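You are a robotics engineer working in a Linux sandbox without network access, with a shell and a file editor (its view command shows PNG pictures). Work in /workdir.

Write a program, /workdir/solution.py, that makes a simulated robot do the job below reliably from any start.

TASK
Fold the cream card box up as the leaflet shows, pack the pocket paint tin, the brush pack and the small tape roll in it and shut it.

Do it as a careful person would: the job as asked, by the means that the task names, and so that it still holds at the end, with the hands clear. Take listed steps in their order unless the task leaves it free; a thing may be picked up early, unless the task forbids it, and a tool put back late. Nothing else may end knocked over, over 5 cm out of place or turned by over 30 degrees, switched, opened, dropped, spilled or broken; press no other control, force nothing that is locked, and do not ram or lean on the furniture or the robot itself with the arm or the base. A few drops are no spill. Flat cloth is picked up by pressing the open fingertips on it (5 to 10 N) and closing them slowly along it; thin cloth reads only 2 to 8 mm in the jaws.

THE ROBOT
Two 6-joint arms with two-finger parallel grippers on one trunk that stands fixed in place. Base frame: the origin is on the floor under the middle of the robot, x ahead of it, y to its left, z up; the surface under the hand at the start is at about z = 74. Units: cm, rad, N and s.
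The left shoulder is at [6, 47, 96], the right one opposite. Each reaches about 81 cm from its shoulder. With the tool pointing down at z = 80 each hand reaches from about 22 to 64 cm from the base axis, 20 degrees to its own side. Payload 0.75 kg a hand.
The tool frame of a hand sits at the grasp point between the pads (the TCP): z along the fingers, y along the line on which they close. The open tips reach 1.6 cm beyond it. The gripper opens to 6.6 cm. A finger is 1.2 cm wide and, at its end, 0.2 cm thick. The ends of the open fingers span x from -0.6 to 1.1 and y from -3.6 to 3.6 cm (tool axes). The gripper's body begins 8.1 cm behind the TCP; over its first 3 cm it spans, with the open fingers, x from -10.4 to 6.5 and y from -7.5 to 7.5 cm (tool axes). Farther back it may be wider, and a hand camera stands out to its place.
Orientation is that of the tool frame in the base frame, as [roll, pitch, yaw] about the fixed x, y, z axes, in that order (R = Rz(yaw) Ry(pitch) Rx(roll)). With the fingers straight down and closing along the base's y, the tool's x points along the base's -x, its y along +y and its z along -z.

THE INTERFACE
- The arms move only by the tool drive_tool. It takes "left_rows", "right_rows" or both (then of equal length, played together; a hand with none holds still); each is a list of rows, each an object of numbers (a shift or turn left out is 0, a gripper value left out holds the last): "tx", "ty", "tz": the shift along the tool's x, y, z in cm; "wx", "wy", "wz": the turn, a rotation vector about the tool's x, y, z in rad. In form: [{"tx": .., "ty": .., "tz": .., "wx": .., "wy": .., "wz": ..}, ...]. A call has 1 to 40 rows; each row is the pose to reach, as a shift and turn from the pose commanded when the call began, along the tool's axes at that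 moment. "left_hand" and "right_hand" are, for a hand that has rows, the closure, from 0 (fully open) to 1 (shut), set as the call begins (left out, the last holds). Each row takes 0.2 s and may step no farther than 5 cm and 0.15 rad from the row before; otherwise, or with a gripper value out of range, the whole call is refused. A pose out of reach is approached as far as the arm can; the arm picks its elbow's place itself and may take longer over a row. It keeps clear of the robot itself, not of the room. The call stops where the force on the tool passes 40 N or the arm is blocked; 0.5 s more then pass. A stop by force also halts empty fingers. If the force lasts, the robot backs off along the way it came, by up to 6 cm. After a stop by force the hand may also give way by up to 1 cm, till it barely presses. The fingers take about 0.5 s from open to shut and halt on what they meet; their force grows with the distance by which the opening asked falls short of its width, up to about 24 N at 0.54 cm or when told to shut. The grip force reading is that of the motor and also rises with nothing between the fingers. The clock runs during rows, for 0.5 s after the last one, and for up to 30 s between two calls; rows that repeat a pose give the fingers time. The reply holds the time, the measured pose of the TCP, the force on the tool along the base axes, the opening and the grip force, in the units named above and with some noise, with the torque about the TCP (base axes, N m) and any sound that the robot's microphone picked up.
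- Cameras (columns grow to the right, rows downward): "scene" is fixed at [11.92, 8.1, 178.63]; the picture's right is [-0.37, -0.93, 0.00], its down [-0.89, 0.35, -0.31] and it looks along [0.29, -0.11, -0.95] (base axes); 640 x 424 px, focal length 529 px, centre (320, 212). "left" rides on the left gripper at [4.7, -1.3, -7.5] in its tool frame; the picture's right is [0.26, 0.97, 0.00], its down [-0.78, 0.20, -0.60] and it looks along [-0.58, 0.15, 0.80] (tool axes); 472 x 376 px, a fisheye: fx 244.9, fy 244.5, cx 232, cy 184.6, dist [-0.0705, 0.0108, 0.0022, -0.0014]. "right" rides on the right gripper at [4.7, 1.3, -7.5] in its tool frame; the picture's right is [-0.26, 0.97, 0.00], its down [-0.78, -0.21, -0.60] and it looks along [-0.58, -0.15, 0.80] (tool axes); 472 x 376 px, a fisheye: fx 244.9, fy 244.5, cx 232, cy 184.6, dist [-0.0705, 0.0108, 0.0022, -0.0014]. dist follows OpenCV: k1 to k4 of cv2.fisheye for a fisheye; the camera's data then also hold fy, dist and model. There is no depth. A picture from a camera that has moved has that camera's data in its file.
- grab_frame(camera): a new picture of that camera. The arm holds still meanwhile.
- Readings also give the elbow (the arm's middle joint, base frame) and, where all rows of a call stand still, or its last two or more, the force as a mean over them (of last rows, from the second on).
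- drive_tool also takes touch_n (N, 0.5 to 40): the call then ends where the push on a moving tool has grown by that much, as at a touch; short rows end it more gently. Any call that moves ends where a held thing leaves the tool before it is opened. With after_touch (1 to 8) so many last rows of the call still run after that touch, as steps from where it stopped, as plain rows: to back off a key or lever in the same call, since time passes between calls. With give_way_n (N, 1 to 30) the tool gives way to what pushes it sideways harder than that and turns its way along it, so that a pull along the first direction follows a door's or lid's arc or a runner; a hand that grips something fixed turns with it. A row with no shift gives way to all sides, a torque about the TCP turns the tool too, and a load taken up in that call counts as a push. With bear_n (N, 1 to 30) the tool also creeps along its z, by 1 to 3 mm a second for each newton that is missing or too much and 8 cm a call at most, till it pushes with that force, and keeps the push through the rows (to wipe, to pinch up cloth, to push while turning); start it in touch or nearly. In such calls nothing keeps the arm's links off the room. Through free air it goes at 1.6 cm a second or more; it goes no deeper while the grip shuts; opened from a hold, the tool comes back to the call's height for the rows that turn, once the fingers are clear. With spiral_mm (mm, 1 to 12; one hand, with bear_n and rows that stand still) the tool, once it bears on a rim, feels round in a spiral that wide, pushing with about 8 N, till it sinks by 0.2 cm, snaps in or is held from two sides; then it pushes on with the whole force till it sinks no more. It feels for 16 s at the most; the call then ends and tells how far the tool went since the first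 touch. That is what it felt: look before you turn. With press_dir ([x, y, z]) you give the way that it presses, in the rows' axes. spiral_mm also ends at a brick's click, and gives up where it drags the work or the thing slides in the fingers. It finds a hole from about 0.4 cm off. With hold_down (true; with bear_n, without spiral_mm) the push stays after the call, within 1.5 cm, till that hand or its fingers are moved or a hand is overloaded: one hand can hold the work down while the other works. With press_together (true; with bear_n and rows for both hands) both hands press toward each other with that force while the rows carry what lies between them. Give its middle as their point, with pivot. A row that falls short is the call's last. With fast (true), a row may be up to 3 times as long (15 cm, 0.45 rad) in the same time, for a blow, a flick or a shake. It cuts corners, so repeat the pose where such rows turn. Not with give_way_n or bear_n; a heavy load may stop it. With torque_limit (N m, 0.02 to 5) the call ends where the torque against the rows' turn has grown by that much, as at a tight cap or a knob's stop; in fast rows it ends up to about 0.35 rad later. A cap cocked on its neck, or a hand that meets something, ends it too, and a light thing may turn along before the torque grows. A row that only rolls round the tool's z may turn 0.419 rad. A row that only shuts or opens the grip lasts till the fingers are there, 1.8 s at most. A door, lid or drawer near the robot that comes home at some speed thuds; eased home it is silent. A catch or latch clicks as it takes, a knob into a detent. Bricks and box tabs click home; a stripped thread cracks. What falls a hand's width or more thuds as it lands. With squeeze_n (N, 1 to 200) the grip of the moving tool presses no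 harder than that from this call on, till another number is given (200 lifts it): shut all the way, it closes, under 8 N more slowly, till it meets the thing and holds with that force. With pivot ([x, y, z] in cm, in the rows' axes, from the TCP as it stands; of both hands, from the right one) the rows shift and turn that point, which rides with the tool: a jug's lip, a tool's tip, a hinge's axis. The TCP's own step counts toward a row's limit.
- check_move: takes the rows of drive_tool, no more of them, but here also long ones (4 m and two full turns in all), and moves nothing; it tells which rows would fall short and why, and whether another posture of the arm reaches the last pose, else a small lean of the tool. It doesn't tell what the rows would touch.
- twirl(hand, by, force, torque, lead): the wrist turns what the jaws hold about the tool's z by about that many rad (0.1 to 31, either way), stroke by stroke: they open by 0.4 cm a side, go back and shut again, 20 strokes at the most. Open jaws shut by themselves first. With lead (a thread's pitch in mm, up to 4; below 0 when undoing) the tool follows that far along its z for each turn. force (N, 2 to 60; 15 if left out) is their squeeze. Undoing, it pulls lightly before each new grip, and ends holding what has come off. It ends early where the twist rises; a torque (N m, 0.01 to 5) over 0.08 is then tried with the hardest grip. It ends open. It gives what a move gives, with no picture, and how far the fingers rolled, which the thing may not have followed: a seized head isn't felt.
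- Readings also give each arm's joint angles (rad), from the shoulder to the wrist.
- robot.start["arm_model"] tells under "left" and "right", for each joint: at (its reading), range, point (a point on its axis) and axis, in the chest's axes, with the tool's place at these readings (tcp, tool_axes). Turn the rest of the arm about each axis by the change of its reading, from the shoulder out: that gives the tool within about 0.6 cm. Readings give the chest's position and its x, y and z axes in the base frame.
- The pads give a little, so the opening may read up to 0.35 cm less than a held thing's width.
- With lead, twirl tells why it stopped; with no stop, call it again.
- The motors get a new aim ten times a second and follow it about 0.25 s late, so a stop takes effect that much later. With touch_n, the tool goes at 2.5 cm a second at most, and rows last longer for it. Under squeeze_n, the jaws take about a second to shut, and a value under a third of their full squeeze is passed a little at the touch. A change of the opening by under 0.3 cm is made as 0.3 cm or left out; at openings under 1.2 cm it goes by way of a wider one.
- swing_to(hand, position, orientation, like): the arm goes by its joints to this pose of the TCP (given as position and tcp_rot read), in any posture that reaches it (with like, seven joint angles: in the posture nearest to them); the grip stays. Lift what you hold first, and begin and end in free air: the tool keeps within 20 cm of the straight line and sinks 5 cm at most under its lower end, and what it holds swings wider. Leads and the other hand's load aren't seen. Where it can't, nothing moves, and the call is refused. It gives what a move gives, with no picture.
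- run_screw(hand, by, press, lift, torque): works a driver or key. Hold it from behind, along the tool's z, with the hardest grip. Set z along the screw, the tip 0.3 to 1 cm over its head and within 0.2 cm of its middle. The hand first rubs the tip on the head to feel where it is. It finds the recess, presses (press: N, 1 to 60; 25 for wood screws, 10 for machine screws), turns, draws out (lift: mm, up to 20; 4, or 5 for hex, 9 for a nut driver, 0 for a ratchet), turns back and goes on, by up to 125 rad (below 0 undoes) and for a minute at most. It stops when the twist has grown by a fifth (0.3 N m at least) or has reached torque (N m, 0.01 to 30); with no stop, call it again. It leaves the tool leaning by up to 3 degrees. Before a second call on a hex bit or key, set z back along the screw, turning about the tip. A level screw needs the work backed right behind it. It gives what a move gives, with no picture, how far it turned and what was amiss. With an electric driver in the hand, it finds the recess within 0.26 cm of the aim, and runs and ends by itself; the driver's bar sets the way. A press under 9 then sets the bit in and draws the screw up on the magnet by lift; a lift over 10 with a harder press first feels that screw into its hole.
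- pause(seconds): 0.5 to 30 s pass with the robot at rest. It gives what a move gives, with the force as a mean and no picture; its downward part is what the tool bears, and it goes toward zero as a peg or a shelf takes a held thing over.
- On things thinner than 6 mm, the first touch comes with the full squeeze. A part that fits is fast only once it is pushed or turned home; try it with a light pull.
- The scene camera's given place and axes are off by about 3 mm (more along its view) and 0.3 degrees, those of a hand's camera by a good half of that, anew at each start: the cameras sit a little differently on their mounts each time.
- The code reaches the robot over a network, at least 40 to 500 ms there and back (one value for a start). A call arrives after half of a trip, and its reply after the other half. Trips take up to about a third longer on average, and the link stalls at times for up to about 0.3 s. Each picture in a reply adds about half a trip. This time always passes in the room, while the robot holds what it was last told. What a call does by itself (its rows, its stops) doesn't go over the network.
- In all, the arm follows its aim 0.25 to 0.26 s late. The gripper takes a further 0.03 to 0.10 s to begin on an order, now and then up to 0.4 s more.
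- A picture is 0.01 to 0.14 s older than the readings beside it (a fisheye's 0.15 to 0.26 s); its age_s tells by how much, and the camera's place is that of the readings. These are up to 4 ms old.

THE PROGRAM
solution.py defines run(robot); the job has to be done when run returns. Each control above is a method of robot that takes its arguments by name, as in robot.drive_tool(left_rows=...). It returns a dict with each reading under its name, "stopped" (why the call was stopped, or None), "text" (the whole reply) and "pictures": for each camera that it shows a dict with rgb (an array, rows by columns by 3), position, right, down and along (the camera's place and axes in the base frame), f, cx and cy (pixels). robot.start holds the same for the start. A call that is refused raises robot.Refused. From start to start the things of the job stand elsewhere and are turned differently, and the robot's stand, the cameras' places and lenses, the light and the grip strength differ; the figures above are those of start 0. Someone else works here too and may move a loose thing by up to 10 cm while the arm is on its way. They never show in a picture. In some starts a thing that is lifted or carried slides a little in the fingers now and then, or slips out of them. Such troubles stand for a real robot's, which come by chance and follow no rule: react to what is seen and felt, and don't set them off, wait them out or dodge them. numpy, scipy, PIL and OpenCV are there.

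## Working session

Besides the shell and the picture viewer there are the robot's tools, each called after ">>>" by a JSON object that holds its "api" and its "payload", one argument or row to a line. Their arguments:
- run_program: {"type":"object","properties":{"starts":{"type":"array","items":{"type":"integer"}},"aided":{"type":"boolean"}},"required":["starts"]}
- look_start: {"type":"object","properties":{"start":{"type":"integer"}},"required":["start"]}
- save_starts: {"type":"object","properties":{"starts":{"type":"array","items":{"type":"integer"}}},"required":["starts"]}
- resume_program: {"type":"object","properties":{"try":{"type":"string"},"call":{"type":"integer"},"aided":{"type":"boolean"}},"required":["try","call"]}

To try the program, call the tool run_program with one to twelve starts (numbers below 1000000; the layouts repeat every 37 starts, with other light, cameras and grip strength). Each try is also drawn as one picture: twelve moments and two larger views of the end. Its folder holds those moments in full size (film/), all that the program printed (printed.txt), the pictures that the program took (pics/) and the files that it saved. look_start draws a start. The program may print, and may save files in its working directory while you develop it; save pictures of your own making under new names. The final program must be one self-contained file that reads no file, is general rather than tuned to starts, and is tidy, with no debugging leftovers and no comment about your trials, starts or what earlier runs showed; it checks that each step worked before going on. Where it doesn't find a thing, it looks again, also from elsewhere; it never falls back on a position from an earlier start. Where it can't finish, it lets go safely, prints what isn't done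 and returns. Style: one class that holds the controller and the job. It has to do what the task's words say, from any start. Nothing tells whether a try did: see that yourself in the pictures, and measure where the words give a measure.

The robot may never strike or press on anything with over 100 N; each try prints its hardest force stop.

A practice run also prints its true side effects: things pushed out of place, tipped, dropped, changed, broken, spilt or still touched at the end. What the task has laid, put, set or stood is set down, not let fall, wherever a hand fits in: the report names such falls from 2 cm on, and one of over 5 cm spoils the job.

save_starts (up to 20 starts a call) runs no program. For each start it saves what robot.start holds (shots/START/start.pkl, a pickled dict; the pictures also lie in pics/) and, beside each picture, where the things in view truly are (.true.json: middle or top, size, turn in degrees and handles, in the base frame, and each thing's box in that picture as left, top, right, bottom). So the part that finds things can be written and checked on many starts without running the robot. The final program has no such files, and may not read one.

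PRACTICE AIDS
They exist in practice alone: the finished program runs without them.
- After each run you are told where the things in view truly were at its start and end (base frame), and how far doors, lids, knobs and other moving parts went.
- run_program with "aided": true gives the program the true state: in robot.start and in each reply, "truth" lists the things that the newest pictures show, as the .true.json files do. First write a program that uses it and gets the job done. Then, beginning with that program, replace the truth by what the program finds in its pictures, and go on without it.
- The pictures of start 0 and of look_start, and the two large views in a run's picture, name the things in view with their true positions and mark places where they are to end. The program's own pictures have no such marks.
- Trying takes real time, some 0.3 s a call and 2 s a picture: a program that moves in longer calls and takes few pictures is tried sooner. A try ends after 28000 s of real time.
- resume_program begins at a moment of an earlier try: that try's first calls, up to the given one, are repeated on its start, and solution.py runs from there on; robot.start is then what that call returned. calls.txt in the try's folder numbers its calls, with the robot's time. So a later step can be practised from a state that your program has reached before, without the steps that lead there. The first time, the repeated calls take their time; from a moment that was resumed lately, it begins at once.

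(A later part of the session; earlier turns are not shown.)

```bash
cd /workdir/dev; cat p1.py p2.py
```

```text
import itertools
from contextlib import suppress
import numpy as np, cv2
from scipy.ndimage import map_coordinates
from scipy.optimize import least_squares
from scipy.spatial.distance import cdist
from scipy.spatial.transform import Rotation

HANDS = ('left', 'right')
def vec(*a): return np.array(a, float)
U, V, W = np.eye(3)
def unit(a): return a / (np.linalg.norm(a) + 1e-12)
def turn(axis, deg):
    x, y, z = axis; k = np.array([[0, -z, y], [z, 0, -x], [-y, x, 0]]); t = np.radians(deg)
    return np.eye(3) + np.sin(t) * k + (1 - np.cos(t)) * k @ k
def log_rot(R): return Rotation.from_matrix(R).as_rotvec()
def exp_rot(w): return Rotation.from_rotvec(w).as_matrix()
def upright(y): return np.column_stack([np.cross(y, -W), y, -W])
def lean(toward, deg): return turn(np.cross(W, toward), deg)
def heading(deg): return turn(W, deg) @ U
def sind(a): return np.sin(np.radians(a))
def cosd(a): return np.cos(np.radians(a))
def blur(image, pixels): return cv2.GaussianBlur(image, (0, 0), pixels)

TIP = vec(.25, 0, 1.6)
CORNERS = np.array([[.93, -3.37, 1.5], [.93, 3.37, 1.5]])
PLAY = vec(2.2, 20.5, 7, 3.5, 5, 5) * 1e-3
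STIFFNESS = vec(150, 200, 218, 45, 48, 20)
# in tool axes: balls (x, y, z, radius) that fill a finger and the body, and points up a finger's edges from its tip
FINGER = np.array([[.3, .3, .8, .55], [.3, .7, -.6, .9], [.4, 1.2, -2.4, 1.4], [.5, 1.7, -4.8, 2.0], [.5, 2.1, -7.6, 2.3]])
RIDGES = np.array([[x * (.6 + .13 * d), y * (.2 + .4 * d), -d] for x in (1, -1) for y in (0, 1) for d in np.arange(0, 5, .2)])
BODY = np.array([[x, y, -10.5, 2.3] for x in (-1.2, 1.2) for y in (-5.4, -1.8, 1.8, 5.4)] + [[5, 1, -8, 1.7], [5, -1, -8, 1.7], [-4.5, 0, -12.5, 2.4],
                [-8, 0, -11.3, 3.1], [0, 0, -15, 3.6], [0, 0, -20, 4.]])

def mirrored(half): return half + [(-u, v) for u, v in half[::-1]]
def make_panels():
    """name: (parent, point on the hinge, outward direction, outline), all in the flat blank"""
    p = {'base': (None, None, None, mirrored([(8.65, -8.15), (8.65, 8.15)])),
         'front': ('base', (0, -8.15), -V, mirrored([(8.75, -13.06), (8.75, -8.15)])),
         'rim': ('front', (0, -13.06), -V, mirrored([(8.4, -13.76), (8.4, -13.06)])),
         'inner': ('rim', (0, -13.76), -V, mirrored([(3, -18.4), (3.2, -18.7), (6.2, -18.7), (6.4, -18.4), (8.15, -18.4), (8.3, -13.76)])),
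         'back': ('base', (0, 8.15), V, mirrored([(8.75, 8.15), (8.75, 13.06)])),
         'lid': ('back', (0, 13.06), V, mirrored([(8.3, 13.06), (8.3, 28.4)])),
         'flap': ('lid', (0, 28.4), V, mirrored([(7.8, 28.4), (6.65, 32.58)]))}
    for name, s in (('near', -1), ('far', 1)):
        def side(points): return [(s * u, v) for u, v in points][::s]
        p[name] = ('base', (s * 8.65, 0), s * U, side([(8.65, -7.82), (13.6, -7.82), (13.6, 7.82), (8.65, 7.82)]))
        p[name + ' front ear'] = (name, (s * 11, -7.82), -V, side([(8.9, -13.8), (12.4, -13.8), (13.45, -11.8), (13.45, -7.82), (8.9, -7.82)]))
        p[name + ' back ear'] = (name, (s * 11, 7.82), V, side([(8.9, 7.82), (13.45, 7.82), (13.45, 11.5), (12.4, 13.5), (8.9, 13.5)]))
        p[name + ' wing'] = ('lid', (s * 8.2, 21), s * U, side([(8.3, 13.85), (9.3, 14.2), (10.3, 15.05), (11.3, 16.4), (12.33, 18.35), (12.33, 26.3), (8.3, 27.8)]))
    return p
PANELS = make_panels()
HINGES = list(PANELS)[1:]
def lineage(name): return [name] + lineage(PANELS[name][0]) if PANELS[name][0] else []
CARRIES = np.array([[n in lineage(m) for n in HINGES] for m in PANELS])

def rest_angle(most):
    """Where a crease springs back to after it has been bent over that far."""
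    return .62 * (most - 14)

def make_edges():
    """Points along the panels' outlines: panel number, point, tangent, outward normal, and whether the card is cut there."""
    rows = []
    for i, name in enumerate(PANELS):
        outline = np.array(PANELS[name][3]); others = [np.float32(PANELS[n][3]) for n in PANELS if n != name]
        for a, b in zip(outline, np.roll(outline, -1, 0)):
            t = unit(b - a); n = t[::-1] * [1, -1]
            if cv2.pointPolygonTest(np.float32(outline), tuple((a + b) / 2 + n * .05), False) > 0: n = -n
            for s in np.arange(.4, np.linalg.norm(b - a) - .3, .5):
                p = a + t * s
                rows.append([i, *p, .15, *t, 0, *n, 0, all(cv2.pointPolygonTest(o, tuple(p + n * .02), False) < 0 for o in others)])
    rows = np.array(rows)
    return rows[:, 0].astype(int), rows[:, 1:4], rows[:, 4:7], rows[:, 7:10], rows[:, 10] > 0
EDGES = make_edges()

def hull_planes(outline):
    """Rows (nu, nv, -limit) of the half planes that bound a panel."""
    hull = cv2.convexHull(np.float32(outline))[:, 0]; t = np.roll(hull, -1, 0) - hull
    n = t[:, ::-1] * [1, -1] / np.linalg.norm(t, axis=1)[:, None]
    return np.resize(np.column_stack([n, -(n * hull).sum(1)]), (10, 3))
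HULLS = np.array([hull_planes(p[3]) for p in PANELS.values()])

# what the estimate holds: joint offsets, cameras' seats, the joints' slack in one picture, the box's place, its hinges
JOINTS = {'left': slice(0, 6), 'right': slice(6, 12)}
SEAT = {'left': slice(12, 18), 'right': slice(18, 24), 'scene': slice(24, 30)}
SLACK, PLACE, FOLDS = slice(30, 36), slice(36, 39), slice(39, 39 + len(HINGES))

# the things to pack: size, and the place in the box (u, v, turn) with the spot where each is lowered
SIZES = {'brush pack': vec(10.5, 3.4, 1.6), 'paint tin': vec(9, 4.6, 1.7), 'tape roll': vec(5.1, 5.1, 1.8)}
BERTHS = {'brush pack': (0, 5, 0), 'paint tin': (-3.1, -1.8, 90), 'tape roll': (3.4, -1.6, 0)}
def footprint(name, pose):
    """The outline on the table of a thing at pose (x, y, turn in degrees)."""
    a = np.arange(0, 360, 15)
    shape = np.column_stack([cosd(a), sind(a)] if name == 'tape roll' else [(1, -1, -1, 1), (1, 1, -1, -1)])
    return shape * SIZES[name][:2] / 2 @ turn(W, pose[2])[:2, :2].T + pose[:2]

class Packer:
    def __init__(self, robot):
        self.robot = robot
        self.last = dict(robot.start)
        self.arm = {}
        for h in HANDS:
            m = robot.start['arm_model'][h]
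            used = [i for i, r in enumerate(m['range']) if r[1] > r[0]]
            axes = np.array(m['axis'])[used]
            chest = np.array(robot.start['chest position'])
            self.arm[h] = dict(used=used, at=np.array(m['at'])[used], range=np.array(m['range'])[used],
                               point=np.array(m['point'])[used] + chest, axis=axes / np.linalg.norm(axes, axis=1)[:, None],
                               tcp=np.array(m['tcp']) + chest, R=Rotation.from_matrix(np.array(m['tool_axes']).T).as_matrix())
        self.x = np.zeros(FOLDS.stop)
        self.P = np.diag(np.r_[[.02, .02, .02, .04, .04, .04] * 2, [.15, .15, .25, .004, .004, .004] * 2, .3, .3, .6, [.006] * 3, np.zeros(9 + len(HINGES))] ** 2)
        self.mount = {}
        for h in HANDS:
            (p, R), (eye, axes) = self.read(h), self.given(robot.start['pictures'][h])
            self.mount[h] = R.T @ (eye - p), R.T @ axes
        self.aim = {h: (self.read(h)[0], upright(V)) for h in HANDS}
        self.bias, self.trims = {h: np.zeros(6) for h in HANDS}, {h: 0 for h in HANDS}
        self.goal = {h: self.tip(h) for h in HANDS}
        self.way = {h: np.zeros(6) for h in HANDS}
        self.push = {h: np.zeros(3) for h in HANDS}
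        self.table, self.near, self.dice, self.mishaps, self.firm, self.shut, self.watcher = 74., 0., np.random.default_rng(0), 0, False, False, None
        self.blocks, self.items, self.packed, self.load, self.heard, self.astray, self.norm = [], {}, [], None, '', set(), {}

    # ---- arm model
    def fk(self, h, q):
        a = self.arm[h]; R = np.eye(3); t = np.zeros(3); points = []; axes = []
        for point, axis, dq in zip(a['point'], a['axis'], q - a['at']):
            points.append(R @ point + t); axes.append(R @ axis)
            step = turn(axis, np.degrees(dq)); t = t + R @ (point - step @ point); R = R @ step
        p = R @ a['tcp'] + t
        return p, R @ a['R'], np.vstack([np.cross(axes, p - np.array(points)).T, np.array(axes).T])

    def posture(self, h, p, R):
        """Joint angles for a TCP pose in closed form, and the reach that is left (cm)."""
        a = self.arm[h]; shoulder, elbow, wrist = a['point'][[1, 2, 4]]
        upper, fore = np.linalg.norm(elbow - shoulder), np.linalg.norm(wrist - elbow)
        def angles(w, R):
            d = w - shoulder; r = min(np.linalg.norm(d), upper + fore - .3)
            waist = np.arctan2(d[1], d[0]); out = heading(np.degrees(waist)); across = np.cross(W, out)
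            rise = np.arctan2(d[2], np.hypot(d[0], d[1])) + np.arccos(np.clip((upper**2 + r * r - fore**2) / (2 * upper * r), -1, 1))
            bend = np.arccos(np.clip((r * r - upper**2 - fore**2) / (2 * upper * fore), -1, 1))
            f = out * np.cos(rise - bend) + W * np.sin(rise - bend); pitch = unit(np.cross(f, R[:, 2]))
            return (vec(waist, -rise, bend, np.arctan2(np.cross(across, pitch) @ f, across @ pitch), np.arccos(np.clip(f @ R[:, 2], -1, 1)),
                        np.arctan2(np.cross(pitch, R[:, 1]) @ R[:, 2], pitch @ R[:, 1])), np.array([W, across, across, f, pitch, R[:, 2]]))
        w = p + R @ a['R'].T @ (wrist - a['tcp'])
        home, axes = angles(wrist, a['R'])
        return a['at'] + (angles(w, R)[0] - home) * np.sign((axes * a['axis']).sum(1)), upper + fore - np.linalg.norm(w - shoulder)

    def ik(self, h, p, R):
        q, spare = self.posture(h, p, R)
        for _ in range(2 if spare > .5 else 0):
            p1, R1, J = self.fk(h, q)
            q = q + np.linalg.solve(J.T @ J + 1e-4 * np.eye(6), J.T @ np.r_[p - p1, log_rot(R @ R1.T)])
        return q

    def read(self, h):
        return np.array(self.last[h + '_position']), Rotation.from_euler('xyz', self.last[h + '_tcp_rot']).as_matrix()

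    def joints(self, h): return self.ik(h, *self.read(h)) + self.x[JOINTS[h]]

    def tip(self, h):
        p, R, _ = self.fk(h, self.joints(h))
        return p + R @ TIP, R

    def gap(self, h): return self.last[h + '_finger_gap']

    # ---- motion
    def call(self, name, **args):
        reply = getattr(self.robot, name)(**args)
        self.last.update(reply); self.heard += reply['text'].partition('heard')[2]
        return reply

    @staticmethod
    def between(a, b, n):
        w = log_rot(a[1].T @ b[1])
        return [(a[0] + (b[0] - a[0]) * i / n, a[1] @ exp_rot(w * i / n)) for i in range(1, n + 1)]

    @staticmethod
    def steps(a, b, shift, angle):
        return int(max(np.linalg.norm(b[0] - a[0]) / shift, np.linalg.norm(log_rot(a[1].T @ b[1])) / angle) - 1e-6) + 1

    def lead(self, h, q, way, force):
        """How far the joints' aim has to lie ahead of q for friction, weight and the force that the hand is to exert."""
        J = self.fk(h, q)[2]; stretch = np.hypot(*J[:2, 0]) / 10 - 5.2
        return way * (PLAY + vec(0, .002, 0, 0, 0, 0) * stretch) + self.bias[h] - vec(0, .005, 0, 0, 0, 0) * stretch + J[:3].T @ force / 100 / STIFFNESS

    def trim(self, h):
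        """Learn the joints' standing error from a slow move that ended in free air."""
        q = self.joints(h); self.trims[h] += 1
        error = self.ik(h, *self.aim[h]) + self.x[JOINTS[h]] - q - self.lead(h, q, self.way[h], np.zeros(3))
        self.note('trim', h, np.round(error * 1e3), np.round(self.bias[h] * 1e3))
        self.bias[h] += np.clip(error / min(self.trims[h], 4), -.03 / self.trims[h] - .002, .03 / self.trims[h] + .002)

    def move(self, h, poses, step=3., swing=.12, push=None, rows=1, grip=None, ease=0, **options):
        """Lead the fingertips through poses, allowing for the joints' play and for the push wanted at the end."""
        path = [self.goal[h]]
        for pose in poses:
            if pose is not poses[-1] and self.steps(path[-1], pose, .05, .003) == 1: continue
            path += self.between(path[-1], pose, max(rows, self.steps(path[-1], pose, step, swing)))
        for _ in range(ease): path.insert(-1, self.between(path[-2], path[-1], 2)[0])
        qs = [self.ik(h, p - R @ TIP, R) for p, R in path]
        if push is None: qs[0] = self.joints(h)
        force = np.zeros(3) if push is None else push
        way, mark, aims = self.way[h].copy(), qs[0].copy(), [self.aim[h]]
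        for i, q in enumerate(qs):
            ahead = qs[min(i + 1, len(qs) - 1)]
            moved = np.abs(ahead - mark) > vec(1, 1, 1.5, 3, 3, 5) * 1e-3
            way[moved] = np.sign(ahead - mark)[moved]; mark[moved] = ahead[moved]
            f = self.push[h] + (force - self.push[h]) * i / (len(qs) - 1)
            aim = self.fk(h, q - self.x[JOINTS[h]] + self.lead(h, q, way, f))[:2]
            aims += self.between(aims[-1], aim, self.steps(aims[-1], aim, 4.8, .145))
        self.way[h], self.push[h], self.goal[h] = way, force, path[-1]
        if grip is not None: options[h + '_hand'] = float(np.clip(1 - grip / 6.6, 0, 1))
        for i in range(1, len(aims), 40):
            p0, R0 = self.aim[h]
            table = [dict(zip(('tx', 'ty', 'tz', 'wx', 'wy', 'wz'), map(float, np.r_[R0.T @ (p - p0), log_rot(R0.T @ R)]))) for p, R in aims[i:i + 40]]
            self.aim[h] = aims[i:i + 40][-1]
            reply = self.call('drive_tool', **{h + '_rows': table}, **options); stopped = reply['stopped']
            if 'out of reach' in reply['text']: self.astray.add(h)
            if stopped:
                self.astray.update(HANDS)
                other = HANDS[h == 'left']; kept = self.goal[other], self.push[other]
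                for k in HANDS: self.aim[k], self.goal[k], self.way[k], self.push[k] = self.read(k), self.tip(k), np.zeros(6), np.zeros(3)
                if self.load or 'held thing' not in stopped: raise InterruptedError(stopped)
                self.move(other, [kept[0]], push=kept[1])
                return self.move(h, path[min(np.argmin([self.steps(self.goal[h], pose, .01, .001) for pose in path]) + 1, len(path) - 1):], step, swing, push, **options)
            if 'out of reach' in reply['text'] and np.linalg.norm(self.read(h)[0] - self.aim[h][0]) > 5:
                self.aim[h], self.goal[h] = self.read(h), self.tip(h)
                raise InterruptedError('the arm falls short')

    def go(self, h, p, R=None, **options):
        return self.move(h, [(p, self.goal[h][1] if R is None else R)], **options)

    def shift(self, h, d, **options): return self.go(h, self.goal[h][0] + d, **options)

    def grip(self, h, gap, rows=4, **options):
        push = self.push[h] if self.push[h].any() else None
        return self.shift(h, 0, grip=gap, rows=rows, push=push, **options)

    def travel(self, h, p, R, height=9., **options):
        """Back out along the fingers to a height over the table, swing across clear of the other hand, and go in along the fingers."""
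        watcher, self.watcher = self.watcher, None
        if watcher not in (h, None): self.park(watcher)
        p0, R0 = self.goal[h]
        routes = []
        for extra, aside, early in itertools.product((0, 6, 12), (0, 9, 18), (1, .4, 2.5)):
            a, b = (self.reachable(h, self.lifted(x, r, height + extra), r) for x, r in ((p0, R0), (p, R)))
            routes.append((extra + aside * .8 + 2 * (early != 1), lambda a=a, b=b, aside=aside, early=early: self.route(h, a, R0, b, R, aside, early), None))
        other = self.hand_balls(HANDS[h == 'left'])
        score, poses, _ = self.ranked(h, routes, max(self.gap(h), options.get('grip', 0)), enough=1., avoid=other, panels=self.standing())[0]
        if score > 12: self.note('travel', h, round(score))
        if p0[2] < self.table + 6 and options.get('grip', 0) > self.gap(h) + 1: self.move(h, [poses.pop(0)])
        self.move(h, poses + [(p, R)], step=4., swing=.14, ease=3, **options)
        if np.linalg.norm(self.tip(h)[0] - p) > 1.2: self.shift(h, 0, rows=2)

    def route(self, h, a, Ra, b, Rb, aside, early):
        qa, qb = self.ik(h, a - Ra @ TIP, Ra), self.ik(h, b - Rb @ TIP, Rb)
        n = int(max((np.linalg.norm(b - a) + 2 * aside) / 4, np.abs(qb - qa).max() / .2)) + 1
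        poses = [(a, Ra)]
        for t in np.arange(1, n) / n:
            R = self.fk(h, qa + (qb - qa) * t**early)[1]
            poses.append((self.reachable(h, a + (b - a) * t + self.toward(h, b) * aside * np.sin(np.pi * t), R), R))
        return poses + [(b, Rb)]

    def park(self, h):
        """Out of the other hand's way, on the hand's own side."""
        s = 1 if h == 'left' else -1
        places = [(d, [(vec(30, np.clip(self.O[1] + 4 + s * (29 + d), -40, 46), self.table + 17), upright(heading(90 - s * 58)))], None) for d in (0, 6, 12, 18, 24)]
        p, R = self.ranked(h, places, 6.6, enough=1., avoid=self.hand_balls(HANDS[h == 'left']))[0][1][0]
        if h == self.watcher: self.watcher = None
        if h in self.astray: self.gauge(h)
        if np.linalg.norm(p - self.goal[h][0]) > 3: self.travel(h, p, R)
        if self.gap(h) < 6: self.grip(h, 6.6, rows=2, squeeze_n=200)

    def gauge(self, h):
        """A stop shifts the commanded pose; the same approach to the same pose as before the first stop tells by how much."""
        s = 1 if h == 'left' else -1
        p, R = vec(30, 4 + s * 30, self.table + 20), upright(heading(90 - s * 58))
        start, turned, _ = self.fk(h, self.ik(h, p - R @ TIP, R) - .07)
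        self.travel(h, start + turned @ TIP, turned)
        self.go(h, p, R, rows=5, ease=2); self.wait(.5)
        (p, R), (aim, axes) = self.read(h), self.aim[h]
        change = np.r_[p - aim, log_rot(R @ axes.T)]; change -= self.norm.setdefault(h, change.copy())
        self.note('gauge', h, change * [1, 1, 1, 57, 57, 57])
        self.aim[h] = aim + change[:3], exp_rot(change[3:]) @ axes
        self.astray.discard(h)

    def reachable(self, h, p, R):
        short = 2.3 - self.posture(h, p - R @ TIP, R)[1]
        return p + max(short, 0) * unit((self.arm[h]['point'][1] - p + 21 * R[:, 2]) * vec(1, 1, 0))

    # ---- room
    def elbow(self, h, wrist):
        shoulder, elbow, end = self.arm[h]['point'][[1, 2, 4]]
        upper, fore, r = np.linalg.norm([elbow - shoulder, end - elbow, wrist - shoulder], axis=1)
        d = (wrist - shoulder) / r; along = min((upper**2 + r * r - fore**2) / (2 * r), upper)
        return shoulder + d * along + unit(W - d * d[2]) * np.sqrt(max(upper**2 - along**2, 0))

    def balls(self, h, p, R, gap):
        """Balls (x, y, z, radius) that fill the fingers, the hand's body and the forearm."""
        b = np.vstack([FINGER + [0, gap / 2, 0, 0], (FINGER + [0, gap / 2, 0, 0]) * [1, -1, 1, 1], BODY])
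        wrist = p - 21.6 * R[:, 2]; forearm = wrist + np.outer((.16, .33, .5, .7), self.elbow(h, wrist) - wrist)
        return np.column_stack([np.vstack([p + (b[:, :3] - TIP) @ R.T, forearm]), np.r_[b[:, 3], [6.3] * 4]])

    def arm_balls(self, h):
        p, R = self.goal[h]; wrist = p - 21.6 * R[:, 2]; elbow = self.elbow(h, wrist)
        return np.column_stack([np.vstack([np.linspace(wrist, elbow, 9), np.linspace(elbow, self.arm[h]['point'][1], 7)]), np.full(16, 5.)])

    def hand_balls(self, h): return self.balls(h, *self.goal[h], self.gap(h))

    def lifted(self, p, R, height=9.): return p + R[:, 2] * max(self.table + height - p[2], 0) / min(R[2, 2], -.6)

    def swept(self, h, poses, gap):
        """The room that a hand takes in poses, and over the first and the last of them."""
        ends = [(self.lifted(p, R), R, *rest) for p, R, *rest in (poses[0], poses[-1])]
        return np.vstack([self.balls(h, *(*pose, gap)[:3]) for pose in poses + ends])

    def margin(self, h, poses, gap, avoid=None, panels=(), items=()):
        """The least room (cm) that the poses leave: to the end of reach, joint stops, furniture, panels and the balls avoid."""
        least = 9.
        low, high = self.arm[h]['range'].T
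        before = None
        for p, R, *_ in poses:
            q, spare = self.posture(h, p - R @ TIP, R)
            least = min(least, spare - 1.2, 10 * (min((q - low).min(), (high - q).min(), q[4] - .25) - .05))
            if before is not None and np.abs(q - before).max() > 2.5: return -9.
            before = q
        if least < -3: return least
        b = np.stack([self.balls(h, *(*pose, gap)[:3]) for pose in poses])
        least = min(least, (b[:, 10:, 2] - b[:, 10:, 3]).min() - self.table, (b[:, [4, 9], 2] - 2.3).min() - self.table + 1)
        b = b.reshape(-1, 4)
        for centre, axes, half in self.blocks + [self.panel_block(n) for n in panels] + [self.item_block(n) for n in items]:
            d = np.abs((b[:, :3] - centre) @ axes) - half
            least = min(least, (np.linalg.norm(np.maximum(d, 0), axis=1) + np.minimum(d.max(1), 0) - b[:, 3]).min() + (.5 if half[2] < .2 else 0))
        if avoid is not None:
            least = min(least, (np.linalg.norm(b[:, None, :3] - avoid[:, :3], axis=2) - b[:, None, 3] - avoid[:, 3]).min())
        return least

    def ranked(self, h, options, gap, keep=1, enough=1.5, **room):
        """options are (cost, poses, tag); gives the best as (cost with a penalty for lack of room, poses, tag)."""
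        best = []
        for cost, poses, tag in sorted(options, key=lambda o: o[0]):
            if len(best) == keep and cost > best[-1][0]: break
            if callable(poses): poses = poses()
            m = self.margin(h, poses, gap, **room)
            best = sorted(best + [(cost + 15 * max(0, enough - m) + 60 * max(0, -m), poses, tag)], key=lambda o: o[0])[:keep]
        return best

    def toward(self, h, p): return unit((self.arm[h]['point'][1] - p) * vec(1, 1, 0))

    def attitudes(self, h, p, leans=(0, 12, 24, 34, 44)):
        """(cost, R) of the ways a shut hand may stand over a point."""
        home = self.toward(h, p)
        for deg in leans:
            for side in (0, 30, -30, 60, -60, 90, -90) if deg else (0,):
                for roll in (0, 45, -45, 90, -90, 135, -135):
                    yield deg * .6 + abs(side) * .06 + abs(roll) * .05, lean(turn(W, side) @ home, deg) @ upright(turn(W, roll - 90) @ home)

    def standing(self, *but): return [n for n in PANELS if n not in but and self.panel_block(n)[0][2] > self.table + .6]

    def team(self, work, gap, spots):
        """work: {hand: options}; spots(tag): (cost, u, v) where the other hand may hold the card down. Gives both hands' parts."""
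        best, panels = None, self.standing()
        options = sorted([(*o, h) for h in work for o in self.ranked(h, work[h], gap, keep=6)], key=lambda o: o[0])
        def whim(): return self.dice.random() * 7 * self.mishaps
        if options[0][0] > 36: self.relocate(work, gap, options[0][0])
        for cost, poses, tag, h in options:
            if best and cost + 10 > best[0]: break
            other = HANDS[h == 'left']
            holds = [(c + extra + whim(), [(self.at(u, v, .3), R)], (u, v)) for extra, u, v in spots(tag) if self.at(u, v)[0] > self.near + 2
                     for c, R in self.attitudes(other, self.at(u, v))]
            c, hold, spot = self.ranked(other, holds, 0, avoid=self.swept(h, poses, gap), panels=panels)[0]
            c += whim()
            if not best or cost + c < best[0]: best = cost + c, h, tag, other, hold[0], cost, spot
        self.note('team', best[1], round(best[5]), round(best[0] - best[5]), best[6], 'lean', np.round(self.B.T @ -best[4][1][:, 2], 2))
        return best[1:5]

    def press(self, h, p, force):
        """Lower the shut fingers from just above p until they push on it."""
        R = self.goal[h][1]; p = p + W * (.5 * abs(R[2, 0]) + .2 * abs(R[2, 1]))
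        self.go(h, p + W * 2, grip=0, squeeze_n=200, rows=3)
        self.go(h, p + W * .8, step=.6)
        self.go(h, p, step=.3, push=-3 * W)
        self.shift(h, 0, push=-force * W, rows=3)
        if self.tip(h)[0][2] > p[2] + 1: raise InterruptedError('the hand has met something else')

    def hover(self, h, p, R):
        """Come near a point of the box, see that it still lies there, and shut the fingers."""
        self.travel(h, p - R[:, 2] * 7.5, R, grip=4)
        self.look(h)
        self.grip(h, 0, rows=1, squeeze_n=200)

    def hold(self, h, p, R, force=20):
        spot = self.B.T @ (p - self.O)
        self.hover(h, p, R)
        self.press(h, self.at(*spot), force)

    def settle(self, h, d, **options):
        """A slow move through free air that ends at rest."""
        self.shift(h, d, step=.4, ease=2, **options); self.trim(h)

    def let_go(self, h):
        self.shift(h, 1. * W, step=.3)

    def note(self, *a): pass
```

```bash
cd /workdir/dev; cat dv.py lq ls_ g.sh; ls ../runs | tail -20; ls ../runs/061_start1
```

```text
"""development wrapper: truth, log, resume"""
import os,pickle,json,glob
from job import *
import job
np.set_printoptions(precision=2,suppress=True,linewidth=220)
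NAMES={'left side':'near','right side':'far','front wall':'front','wall top':'rim','inner wall':'inner','back wall':'back','lid':'lid','lid flap':'flap',
 'left front ear':'near front ear','left back ear':'near back ear','right front ear':'far front ear','right back ear':'far back ear','left lid wing':'near wing','right lid wing':'far wing'}
SH={'near':'N','far':'F','front':'fr','rim':'rim','inner':'in','back':'bk','lid':'lid','flap':'flap','near front ear':'nf','near back ear':'nb','far front ear':'ff','far back ear':'fb','near wing':'nw','far wing':'fw'}
TN={'paint tin':'pocket paint tin','brush pack':'brush pack','tape roll':'small tape roll'}
ALL='begin get_bearings fold_walls fold_ears fold_front pack_all fold_lid shut_lid'
class Dev(Packer):
    digits=None; keep=True
    def __init__(s,robot,resume=None):
        s.f=open('log.txt','w'); os.makedirs('st',exist_ok=True); s.quiet=False
        if resume:
            for run,call in resume:
                d='/workdir/runs/'+run
                if abs(pickle.load(open(f'{d}/st/{call}.pkl','rb'))['last']['t']-robot.start['t'])<3: break
            else: raise SystemExit('no state')
            resume=run,call; print(resume)
            s.__dict__.update(pickle.load(open(f'{d}/st/{resume[1]}.pkl','rb'))); s.robot=robot; s.last.update(robot.start)
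            for k,v in dict(items={},packed=[],load=None,heard='',astray=set(),norm={},dice=np.random.default_rng(0),mishaps=0,firm=False,shut=False,watcher=None).items(): s.__dict__.setdefault(k,v)
        else:
            s.n=0; s.true={}; s.shown={}; super().__init__(robot)
        s.tag=''; s.take()
    def note(s,*a): print('   ',*[x for x in a],file=s.f,flush=True)
    def take(s):
        for t in s.last.get('truth',[]):
            n=t['name'].replace('cream card box ',''); s.true[NAMES.get(n,n)]=t
    def box(s):
        b=s.true['cream card box']; s.x[PLACE]=*b['centre'][:2],np.radians(b['yaw'])
        for i,n in enumerate(HINGES):
            if n in s.true: s.x[FOLDS.start+i]=np.radians(s.true[n]['now'])
    def state(s,full=False):
        if full: s.shown={}
        now={SH[n]:round(t['now'],s.digits) for n,t in s.true.items() if n in SH}
        b=s.true.get('cream card box')
        if b: now['B']=f"{b['centre'][0]},{b['centre'][1]},{b['centre'][2]-74.1:.1f}/{b['yaw']:.0f}/{b['tilt']}"
        out=' '.join(f'{k}={v}' for k,v in now.items() if s.shown.get(k,0)!=v); s.shown=now; return out
    def save(s):
        pickle.dump({k:v for k,v in s.__dict__.items() if k not in('robot','f','last')}|{'last':{k:v for k,v in s.last.items() if k!='pictures'}},open(f'st/{s.n}.pkl','wb'))
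    def call(s,name,**a):
        r=super().call(name,**a); s.n+=1; s.take()
        m=f'#{s.n} {s.tag}'; s.tag=''
        for h in HANDS:
            if h+'_rows' in a:
                p,R=s.tip(h); B=s.B; O=s.O; f=lambda x:','.join('%.1f'%y for y in x)
                m+=f" {h[0]} {f(B.T@(p-O))} e{f(B.T@(p-s.goal[h][0]))} F{','.join('%.0f'%y for y in B.T@r[h+'_force'])} g{s.gap(h):.1f}"
        if name=='grab_frame':
            c=r['pictures'][a['camera']]; m+=' pic '+a['camera']
            cv2.imwrite(f"p{s.n:03d}{a['camera'][0]}.png",c['rgb'][:,:,::-1] if a['camera']=='scene' else c['rgb'][::-1,::-1,::-1])
        extra=[l[:130] for l in r['text'].split('\n') if not l.startswith(('t:','stops so','left_','right_','chest','left joints','right joints','taken'))]
        st=s.state()
        if not s.quiet or st or extra: print(m,'|',st,*extra,file=s.f,flush=True)
        s.save(); return r
    def move(s,*a,**k):
        r=super().move(*a,**k); s.save(); return r
    def pic(s,cam): return s.call('grab_frame',camera=cam)['pictures'][cam]
    def wait(s,t): s.tag='wait'; s.call('pause',seconds=t)
    def compare(s,kind,names):
        """vision against truth; gross errors are logged and put right"""
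        if 'cream card box' not in s.true: return
        x=s.x.copy(); s.box(); t=s.x.copy(); s.x=x; d=x-t; d[38]=(d[38]+np.pi)%(2*np.pi)-np.pi; e=dict(zip(HINGES,np.degrees(d[FOLDS]))); T=dict(zip(HINGES,np.degrees(t[FOLDS])))
        e['inner']+=e['rim']; e['rim']=0
        bad=[n for n in HINGES if abs(e[n])>13]; off=np.hypot(*d[PLACE][:2])>1.3 or abs(d[38])>.06
        s.note('vis',kind,np.round(d[PLACE]*[1,1,57.3],1),*[f'{SH[n]}={T[n]:.0f}{e[n]:+.0f}' for n in HINGES if n in names or abs(e[n])>5],'WRONG' if bad or off else '')
        if s.rescue:
            if off: s.x[PLACE]=t[PLACE]
            for n in bad+['rim']*('inner' in bad): s.bend(**{n:T[n]})
    rescue=True
    def look(s,h,*n):
        s.names=('look',)+n; super().look(h,*n); s.compare('look',n)
    def vantage(s,*a):
        s.names=s.asked; return super().vantage(*a)
    def survey(s,*n):
        s.tag='SURVEY'; s.asked=n
        try: super().survey(*n)
        except RuntimeError:
            s.note('vis LOST WRONG')
            if not s.rescue: raise
        s.compare('survey',n); s.note('STATE',s.state(True))
    def spot(s,v,name):
        p=super().spot(v,name); t=s.true.get(TN[name])
        if p is not None and t: s.note('spot',name,v['name'],np.round(p,1),'err',np.round(p[:2]-t['centre'][:2],1),round((p[2]-t['yaw']+90)%180-90) if name[0]!='t' else '', 'tilt',t['tilt']) if np.hypot(*(p[:2]-t['centre'][:2]))>.3 or t['tilt']>2 else 0
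        return p
    def go_on(s,steps):
        def stage(n):
            def f():
                s.note('at',s.n); s.save()
                try: getattr(s,n)()
                except RuntimeError as e: s.note('FAILED',e); s.back_off(e); s.finish(e,[f]); raise SystemError
            f.__name__=n; return f
        with suppress(SystemError): s.work(*map(stage,steps.split()))
        print(s.state(True))
    def view(s,name,picture=None):
        v=super().view(name,picture)
        if picture is None and s.keep: pickle.dump(({k:x for k,x in v.items() if k not in('shade','warmth','red','brown','gloom')}|{'names':s.__dict__.pop('names',None)},s.x,s.P,s.true),open(f'v{s.n:03d}{name[0]}.pkl','wb'))
        return v
    def begin(s):
        s.quiet=True; super().begin(); s.quiet=False; s.compare('begin',())
        for h in HANDS: s.note(np.degrees(s.x[JOINTS[h]]),s.x[SEAT[h]][:3],s.bias[h]*1e3)
#!/bin/bash
# condensed log: notes and lines where something changed. usage: lq [run] [from] [to]
d=$(ls -d /workdir/runs/${1:-[0-9]}* | tail -1); [ -d /workdir/runs/$1 -a -n "$1" ] && d=/workdir/runs/$1; echo $d
sed 's/np.float64//g; s/\.0\b//g' $d/log.txt | awk -v a=${2:-0} -v b=${3:-99999} '/^#[0-9]/{n=substr($1,2)+0} n>=a&&n<=b' | grep -v '| *$' | grep -v '| B=[^ ]*$' | grep -v '^ *trim\|^ *see .*[0-9] $' | cut -c1-${W:-170}
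#!/bin/bash
# steps only
for d in /workdir/runs/${1}*; do echo $d; sed 's/np.float64//g; s/\.0\b//g' $d/log.txt | awk '/^#[0-9]/{n=substr($1,2)+0} /==|STATE|BACK OFF|FAILED|gauge|#####/{ if($1=="STATE"){s="";for(i=2;i<=NF;i++){split($i,a,"=");if(v[a[1]]!=a[2])s=s" "$i;v[a[1]]=a[2]}; printf " ->%s", s} else if($1=="=="){$1=""; printf "\n%d%s", n, $0} else if($1=="#####") printf " [%s]", $2; else {$1=$1; printf " {%s}", substr($0,1,70)} }'; echo; done | sed 's/folding the //; s/ panel//; s/moving the box into reach/move/'
g () 
{ 
    sed 's/\.0\b//g' ../runs/051_start$1/log.txt | awk -v a=$2 -v b=$3 '/^#[0-9]/{n=substr($1,2)+0} n>=a&&n<=b' | grep -v '^ *trim\|^ *see' | sed 's/ B=[^ ]*//; s/wait | *$/w/' | grep -v '^#[0-9]* w$' | cut -c1-${4:-120}
}
053_start7
054_start10
055_start7
056_start5
057_start2
058_start2
059_start2
060_start2
061_start0
061_start1
061_start10
061_start12
061_start13
061_start16
061_start2
061_start4
061_start5
061_start6
061_start7
061_start8
calls.txt
film
film.png
log.txt
p004s.png
p005l.png
p006r.png
p010l.png
p014l.png
p018l.png
p022l.png
p026l.png
p030l.png
p034l.png
p042r.png
p046r.png
p050r.png
p054r.png
p058r.png
p062r.png
p066r.png
p073r.png
p076r.png
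p079s.png
p080l.png
p081r.png
p084r.png
p095r.png
p098r.png
p1004r.png
p1008l.png
p1012r.png
p1072l.png
p1076r.png
p109r.png
p1117l.png
p1120s.png
p1123l.png
p1128r.png
p1132l.png
p1137r.png
p113l.png
p1142r.png
p1155l.png
p1158s.png
p1161l.png
p1164s.png
p1168r.png
p1171s.png
p1174l.png
p1177s.png
p117r.png
p1181r.png
p1184s.png
p125l.png
p141l.png
p144l.png
p158l.png
p162r.png
p171l.png
p185l.png
p208l.png
p211l.png
p224l.png
p227l.png
p236r.png
p251r.png
p271l.png
p274l.png
p287l.png
p290l.png
p298r.png
p309r.png
p312r.png
p320l.png
p331l.png
p334l.png
p342r.png
p353r.png
p356r.png
p364l.png
p375l.png
p378l.png
p391l.png
p394l.png
p403r.png
p417r.png
p444r.png
p448l.png
p464l.png
p468r.png
p484r.png
p488l.png
p496r.png
p517l.png
p574r.png
p578l.png
p586r.png
p602l.png
p642r.png
p646l.png
p654r.png
p671l.png
p692r.png
p695r.png
p698r.png
p701r.png
p704r.png
p713r.png
p716r.png
p719r.png
p731r.png
p734r.png
p737r.png
p740r.png
p751r.png
p754r.png
p757r.png
p760r.png
p763r.png
p766r.png
p769r.png
p772r.png
p783r.png
p786r.png
p789r.png
p798r.png
p802l.png
p811r.png
p824r.png
p834r.png
p862l.png
p866r.png
p874r.png
p877r.png
p886l.png
p898l.png
p908l.png
p928r.png
p931r.png
p937l.png
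p940s.png
p943l.png
p947r.png
p956l.png
p970l.png
p991l.png
p995r.png
pics
printed.txt
solution.py
st
v004s.pkl
v005l.pkl
v006r.pkl
v010l.pkl
v014l.pkl
v018l.pkl
v022l.pkl
v026l.pkl
v030l.pkl
v034l.pkl
v042r.pkl
v046r.pkl
v050r.pkl
v054r.pkl
v058r.pkl
v062r.pkl
v066r.pkl
v073r.pkl
v076r.pkl
v079s.pkl
v080l.pkl
v081r.pkl
v084r.pkl
v095r.pkl
v098r.pkl
v1004r.pkl
v1008l.pkl
v1012r.pkl
v1072l.pkl
v1076r.pkl
v109r.pkl
v1117l.pkl
v1120s.pkl
v1123l.pkl
v1128r.pkl
v1132l.pkl
v1137r.pkl
v113l.pkl
v1142r.pkl
v1155l.pkl
v1158s.pkl
v1161l.pkl
v1164s.pkl
v1168r.pkl
v1171s.pkl
v1174l.pkl
v1177s.pkl
v117r.pkl
v1181r.pkl
v1184s.pkl
v125l.pkl
v141l.pkl
v144l.pkl
v158l.pkl
v162r.pkl
v171l.pkl
v185l.pkl
v208l.pkl
v211l.pkl
v224l.pkl
v227l.pkl
v236r.pkl
v251r.pkl
v271l.pkl
v274l.pkl
v287l.pkl
v290l.pkl
v298r.pkl
v309r.pkl
v312r.pkl
v320l.pkl
v331l.pkl
v334l.pkl
v342r.pkl
v353r.pkl
v356r.pkl
v364l.pkl
v375l.pkl
v378l.pkl
v391l.pkl
v394l.pkl
v403r.pkl
v417r.pkl
v444r.pkl
v448l.pkl
v464l.pkl
v468r.pkl
v484r.pkl
v488l.pkl
v496r.pkl
v517l.pkl
v574r.pkl
v578l.pkl
v586r.pkl
v602l.pkl
v642r.pkl
v646l.pkl
v654r.pkl
v671l.pkl
v692r.pkl
v695r.pkl
v698r.pkl
v701r.pkl
v704r.pkl
v713r.pkl
v716r.pkl
v719r.pkl
v731r.pkl
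v734r.pkl
v737r.pkl
v740r.pkl
v751r.pkl
v754r.pkl
v757r.pkl
v760r.pkl
v763r.pkl
v766r.pkl
v769r.pkl
v772r.pkl
v783r.pkl
v786r.pkl
v789r.pkl
v798r.pkl
v802l.pkl
v811r.pkl
v824r.pkl
v834r.pkl
v862l.pkl
v866r.pkl
v874r.pkl
v877r.pkl
v886l.pkl
v898l.pkl
v908l.pkl
v928r.pkl
v931r.pkl
v937l.pkl
v940s.pkl
v943l.pkl
v947r.pkl
v956l.pkl
v970l.pkl
v991l.pkl
v995r.pkl
```

```bash
cd /workdir/dev; sed -i 's/051_start/${RUN:-061}_start/' g.sh; . ./g.sh; g 1 1040 1075 150; echo; g 12 1012 1036 150; echo; g 2 900 1100 150 | tail -32
```

```text
#1040  l 0.3,6,6.6 e0.3,0.2,0 F-5,8,5 g6.6 | lid=52
#1041  l 0.3,6,6.5 e0.3,0.2,-0 F-5,7,5 g6.6 | lid=53
#1042  r -0.2,-6.7,5.8 e-0.2,0.2,0.1 F-0,0,-5 g0 | rim=86 fr=89
#1043  r -0.3,-11.5,6.8 e-0.3,0.4,0.1 F7,3,-4 g0 | 
    best right 0
#1044  r -0.3,-2.3,18.2 e-0.3,0.5,-0.1 F-10,-13,-3 g6.6 | lid=54
#1045  r -0.2,-3.9,13.6 e-0.2,0.5,-0.1 F9,11,-0 g5.9 | 
#1046  r -0.4,-4.8,12 e-0.4,0.7,0.2 F8,10,-2 g5.9 | lid=55
#1047  r -0.3,-5,11.3 e-0.3,0.5,0.3 F8,9,-1 g5.6 | lid=57 flap=73
#1048  r -0.2,-4.7,10 e-0.2,0.8,0.6 F8,6,-2 g5 | bk=90 lid=63 flap=92
#1049  r -0.2,-4.6,9.1 e-0.2,0.6,0.3 F2,-0,4 g4.1 | lid=66 flap=106
#1050  r -0.2,-4.6,8.5 e-0.2,0.4,0.2 F2,-1,4 g3.8 | lid=69 flap=115
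#1051  r -0.4,-4.6,7.7 e-0.4,0.5,0.2 F0,1,5 g3.6 | lid=72 flap=117
#1052  r -0.3,-4.9,6.8 e-0.3,0.5,0.3 F1,-1,3 g3.6 | lid=76 flap=115
#1053  r -0.3,-5.3,7.1 e-0.3,0.3,0.4 F-2,-2,0 g3.6 | flap=103
#1054  r -0.3,-5.8,7.2 e-0.3,0.5,0.2 F-6,-5,2 g4.5 | bk=89 lid=78 flap=96
#1055  r -0.3,-6.6,7.4 e-0.3,0.8,0.4 F-4,-2,4 g6.6 | bk=88 lid=77 flap=91
#1056  r -0.2,-6.5,7.9 e-0.2,1,1.2 F-8,-6,14 g6.6 | bk=86 nb=91 fb=90 lid=79 flap=89
#1057  r -0.1,-6.4,7.8 e-0.1,1.2,2 F-2,0,36 g6.5 | in=92 rim=88 nb=89 fb=89
#1058  r -0.1,-6.5,7.8 e-0.1,1.2,3.1 F-2,-4,2 g6.5 | in=90 rim=89 fw=101 stopped in row 4 (right hand): the force on the tool passed its limit at 45 N
    BACK OFF stopped in row 4 (right hand): the force on the tool passed its limit at 45 N (the readings are from after the stop); the commanded pose 
#1059  l 0.3,5.8,6.7 e0.2,-0,0.3 F4,-5,-6 g6.6 | 
#1060  l 0.3,7.7,12.9 e0.2,-0.2,0.3 F8,-7,-4 g6.6 | 
#1061  r 0,-6.3,8.3 e0.2,0.2,0.2 F2,2,-4 g6.6 | 
#1062  r -0.1,-6.4,15.3 e0.1,0.2,0.2 F-1,-0,-6 g6.6 | 
#1063 SURVEY r -3.3,-19.8,24.8 e-0.1,0.1,0.1 F6,6,1 g6.6 | 
#1064  r -8.4,-19,19.8 e-0.1,0.1,-0.2 F-0,1,3 g6.6 | 
    gauge right [ 0.05 -0.07 -0.13  0.77 -0.82 -0.06]
#1066  r -8.4,-24.8,17.3 e-0.2,0.2,0.3 F6,5,0 g6.6 | 
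#1067  l -3.5,42.3,24.4 e-0.1,0.1,0.1 F5,-3,-1 g6.6 | 
#1068  l -8.1,40.8,20 e0,-0,-0 F1,1,2 g6.6 | 
    gauge left [-0.04 -0.02 -0.06 -0.66 -0.76  0.17]
#1070  l -2.7,10,24.8 e0.1,-0.1,-0.2 F-9,14,-5 g6.6 | 
#1072  pic left | 
    vis survey [-0.2 -0.2 -0.1] bk=86-40 lid=79-31 flap=89-27 nb=89+8 fb=89+6 WRONG
    STATE in=90 N=92 rim=89 nf=90 bk=86 fr=89 nb=89 F=92 fb=89 ff=90 lid=79 flap=89 nw=97 fw=101
    == shutting the lid
#1073  l -8.8,32.9,17 e0.1,0,0 F6,-6,0 g6.6 | 
    best right 0
#1074  r -0.2,-11.8,10.3 e-0.2,-0.1,-0.2 F1,-1,3 g4 | 

#1012  l 0.1,5.9,6.6 e0.1,0.1,0 F-7,9,4 g6.6 | lid=53
#1013  l 0.1,5.9,6.5 e0.1,0.1,-0 F-7,8,4 g6.6 | lid=54
#1014  r -0.3,-7,5.8 e-0.3,-0.1,0 F-0,1,-6 g0 | fr=89 rim=92
#1015  r -0.3,-12.1,6.7 e-0.3,-0.2,-0.1 F8,4,-5 g0 | 
    best right 0
#1016  r -0.5,-2.6,18 e-0.5,0.1,-0.3 F-8,-11,-2 g6.6 | 
#1017  r -0.4,-4.2,13.5 e-0.4,0.1,-0.3 F10,13,-1 g6 | 
#1018  r -0.5,-5.2,11.9 e-0.5,0.2,-0 F9,12,-1 g6 | lid=57
#1019  r -0.4,-5.5,11.1 e-0.4,0.1,0.1 F9,9,-0 g5.6 | lid=60 flap=67
#1020  r -0.3,-5.2,9.8 e-0.3,0.4,0.4 F7,6,-2 g5 | bk=90 fb=92 lid=66 flap=85
#1021  r -0.3,-5.2,8.9 e-0.3,0.1,0.1 F3,1,4 g4.4 | bk=89 lid=69 flap=97
#1022  r -0.3,-5,8.5 e-0.3,-0.1,0.2 F2,-2,4 g3.8 | lid=73 flap=110
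#1023  r -0.3,-5.2,7.5 e-0.3,-0,0.1 F2,-1,4 g3.8 | lid=77
#1024  r -0.3,-5.5,6.6 e-0.3,-0.1,0 F1,-3,5 g3.5 | bk=88 lid=81 flap=106
#1025  r -0.5,-5.8,6.8 e-0.5,-0.2,0 F-1,-1,-7 g3.5 | lid=82 flap=93
#1026  r -0.5,-6.4,7 e-0.5,-0.1,-0 F-7,-7,1 g4.5 | 
#1027  r -0.4,-7.5,7 e-0.4,-0.1,-0 F-8,-7,0 g6.6 | 
#1028  r -0.5,-7.7,6.6 e-0.5,-0.2,-0.2 F-8,-6,2 g6.6 | lid=87 flap=91
#1029  r -0.4,-7.6,6 e-0.4,0,0.2 F1,1,20 g6.5 | bk=87 nb=90 fb=90 lid=89 flap=90
#1030  r -0.4,-7.6,6.1 e-0.4,0,1.3 F-2,-3,4 g6.6 | fw=97 stopped in row 5 (right hand): the force on the tool passed its limit at 43 N (the readings a
    BACK OFF stopped in row 5 (right hand): the force on the tool passed its limit at 43 N (the readings are from after the stop); the commanded pose 
#1031  l 0.3,5.9,6.4 e0.2,0,-0.1 F4,-4,-6 g6.6 | 
#1032  l 0.3,7.8,12.8 e0.3,-0.1,0 F8,-9,-4 g6.6 | 
#1033  r -0.3,-7.5,6.7 e0.1,0.2,0.3 F1,1,-5 g6.6 | 
#1034  r -0.3,-7.6,13.6 e0.1,0.1,0.2 F-0,-1,-5 g6.6 | 
#1035 SURVEY r -3.2,-19.5,25 e-0.1,-0.1,0.3 F8,7,0 g6.6 | 
#1036  r -8.2,-18.5,20.1 e-0,0.1,0.1 F-0,-1,2 g6.6 | 

#995  l 0.1,9.9,10.7 e0.1,0.2,-0 F0,-1,3 g6.6 | bk=90
#996  l 0.2,9.2,9 e0.2,0.4,-0 F-5,8,4 g6.6 | bk=91 nb=94 lid=15
#997  l 0.3,7.9,8 e0.3,0.4,0.1 F-5,8,5 g6.6 | lid=29
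#998  l 0.2,6.2,6.5 e0.2,0.4,-0.1 F-5,10,3 g6.6 | lid=52
#999  l 0.2,6.1,6.4 e0.2,0.3,-0.1 F-4,6,5 g6.6 | lid=53
#1000  r -0.3,-7.1,5.7 e-0.3,-0.2,-0 F2,1,-6 g0 | fr=89 rim=86 lid=52
#1001  r 0,-11.7,6.9 e0,0.2,0.2 F8,3,-6 g0 |
    best right 0
#1002  r -0.2,-2.7,18.2 e-0.2,0.1,-0 F-8,-11,-3 g6.6 |
#1003  r -0.1,-4.3,13.6 e-0.1,0.1,-0.2 F10,13,-1 g6 | 
#1004  r -0.2,-5.3,11.9 e-0.2,0.2,0 F9,11,-1 g6 | lid=56
#1005  r -0.1,-5.4,11.1 e-0.1,0.2,0.1 F9,9,-1 g5.6 | lid=58 flap=74
#1006  r -0,-5.2,9.9 e-0,0.4,0.5 F7,5,-2 g5 | bk=89 lid=66 flap=85
#1007  r 0,-4.9,9.1 e0,0.3,0.3 F2,-1,4 g4.3 | bk=88 lid=70 flap=101
#1008  r -0,-4.8,8.7 e-0,0.2,0.4 F1,-1,4 g3.8 | bk=87 lid=72 flap=112
#1009  r -0,-5.1,7.9 e-0,0.1,0.4 F1,-0,4 g3.5 | lid=76 flap=111
#1010  r 0,-5.2,6.9 e0,0.1,0.4 F2,-0,4 g3.5 | fb=95 lid=80 flap=108
#1011  r -0,-5.7,7 e-0,-0.1,0.3 F-2,-0,-0 g3.5 | lid=81 flap=93
#1012  r -0.1,-6.1,7.3 e-0.1,0.2,0.3 F-7,-5,2 g4.5 | bk=86 nb=93 fb=93 flap=92
#1013  r -0.1,-7.2,7.3 e-0.1,0.2,0.2 F-8,-6,2 g6.6 | nb=92 fb=92 lid=80
#1014  r -0.2,-7.6,6.7 e-0.2,-0.1,-0.1 F-6,-8,2 g6.6 | bk=87 lid=86 flap=91
#1015  r -0.5,-8.1,5.2 e-0.5,-0.4,-0.7 F0,1,4 g6.6 | bk=88 lid=93 flap=87
#1016  r -0.4,-8,4.7 e-0.4,-0.3,-0 F-3,-3,21 g6.5 | nb=90 fb=90 lid=95 nw=98 flap=85
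#1018  l -0.2,10.8,9.9 e-0.1,-0,0.3 F7,-7,-4 g6.6 | 
#1019  r -0,-7.7,6.1 e-0,-0,-0.1 F-0,1,-5 g6.6 | 
#1020  r 0.1,-7.6,14.1 e0.1,0.1,-0.1 F-0,0,-5 g6.6 | 
#1022 SURVEY l -8.2,33.2,17.2 e-0.1,0.1,0.2 F6,-5,-1 g6.6 | 
#1023  r -5.4,1.6,23.6 e-0,0,-0 F1,-0,-5 g6.6 | 
#1025  pic right | 
    vis survey [ 0.5  1.1 -0.3] fr=89+6 bk=88+8 lid=95-11 fb=90+8 
    STATE N=92 bk=88 nb=90 fr=89 nf=90 F=92 rim=86 in=94 fb=90 lid=95 nw=98 flap=85 fw=102 ff=90
#1026  r -7.5,-25.1,17.2 e0,0.1,0.2 F8,5,-0 g6.6 | 
```

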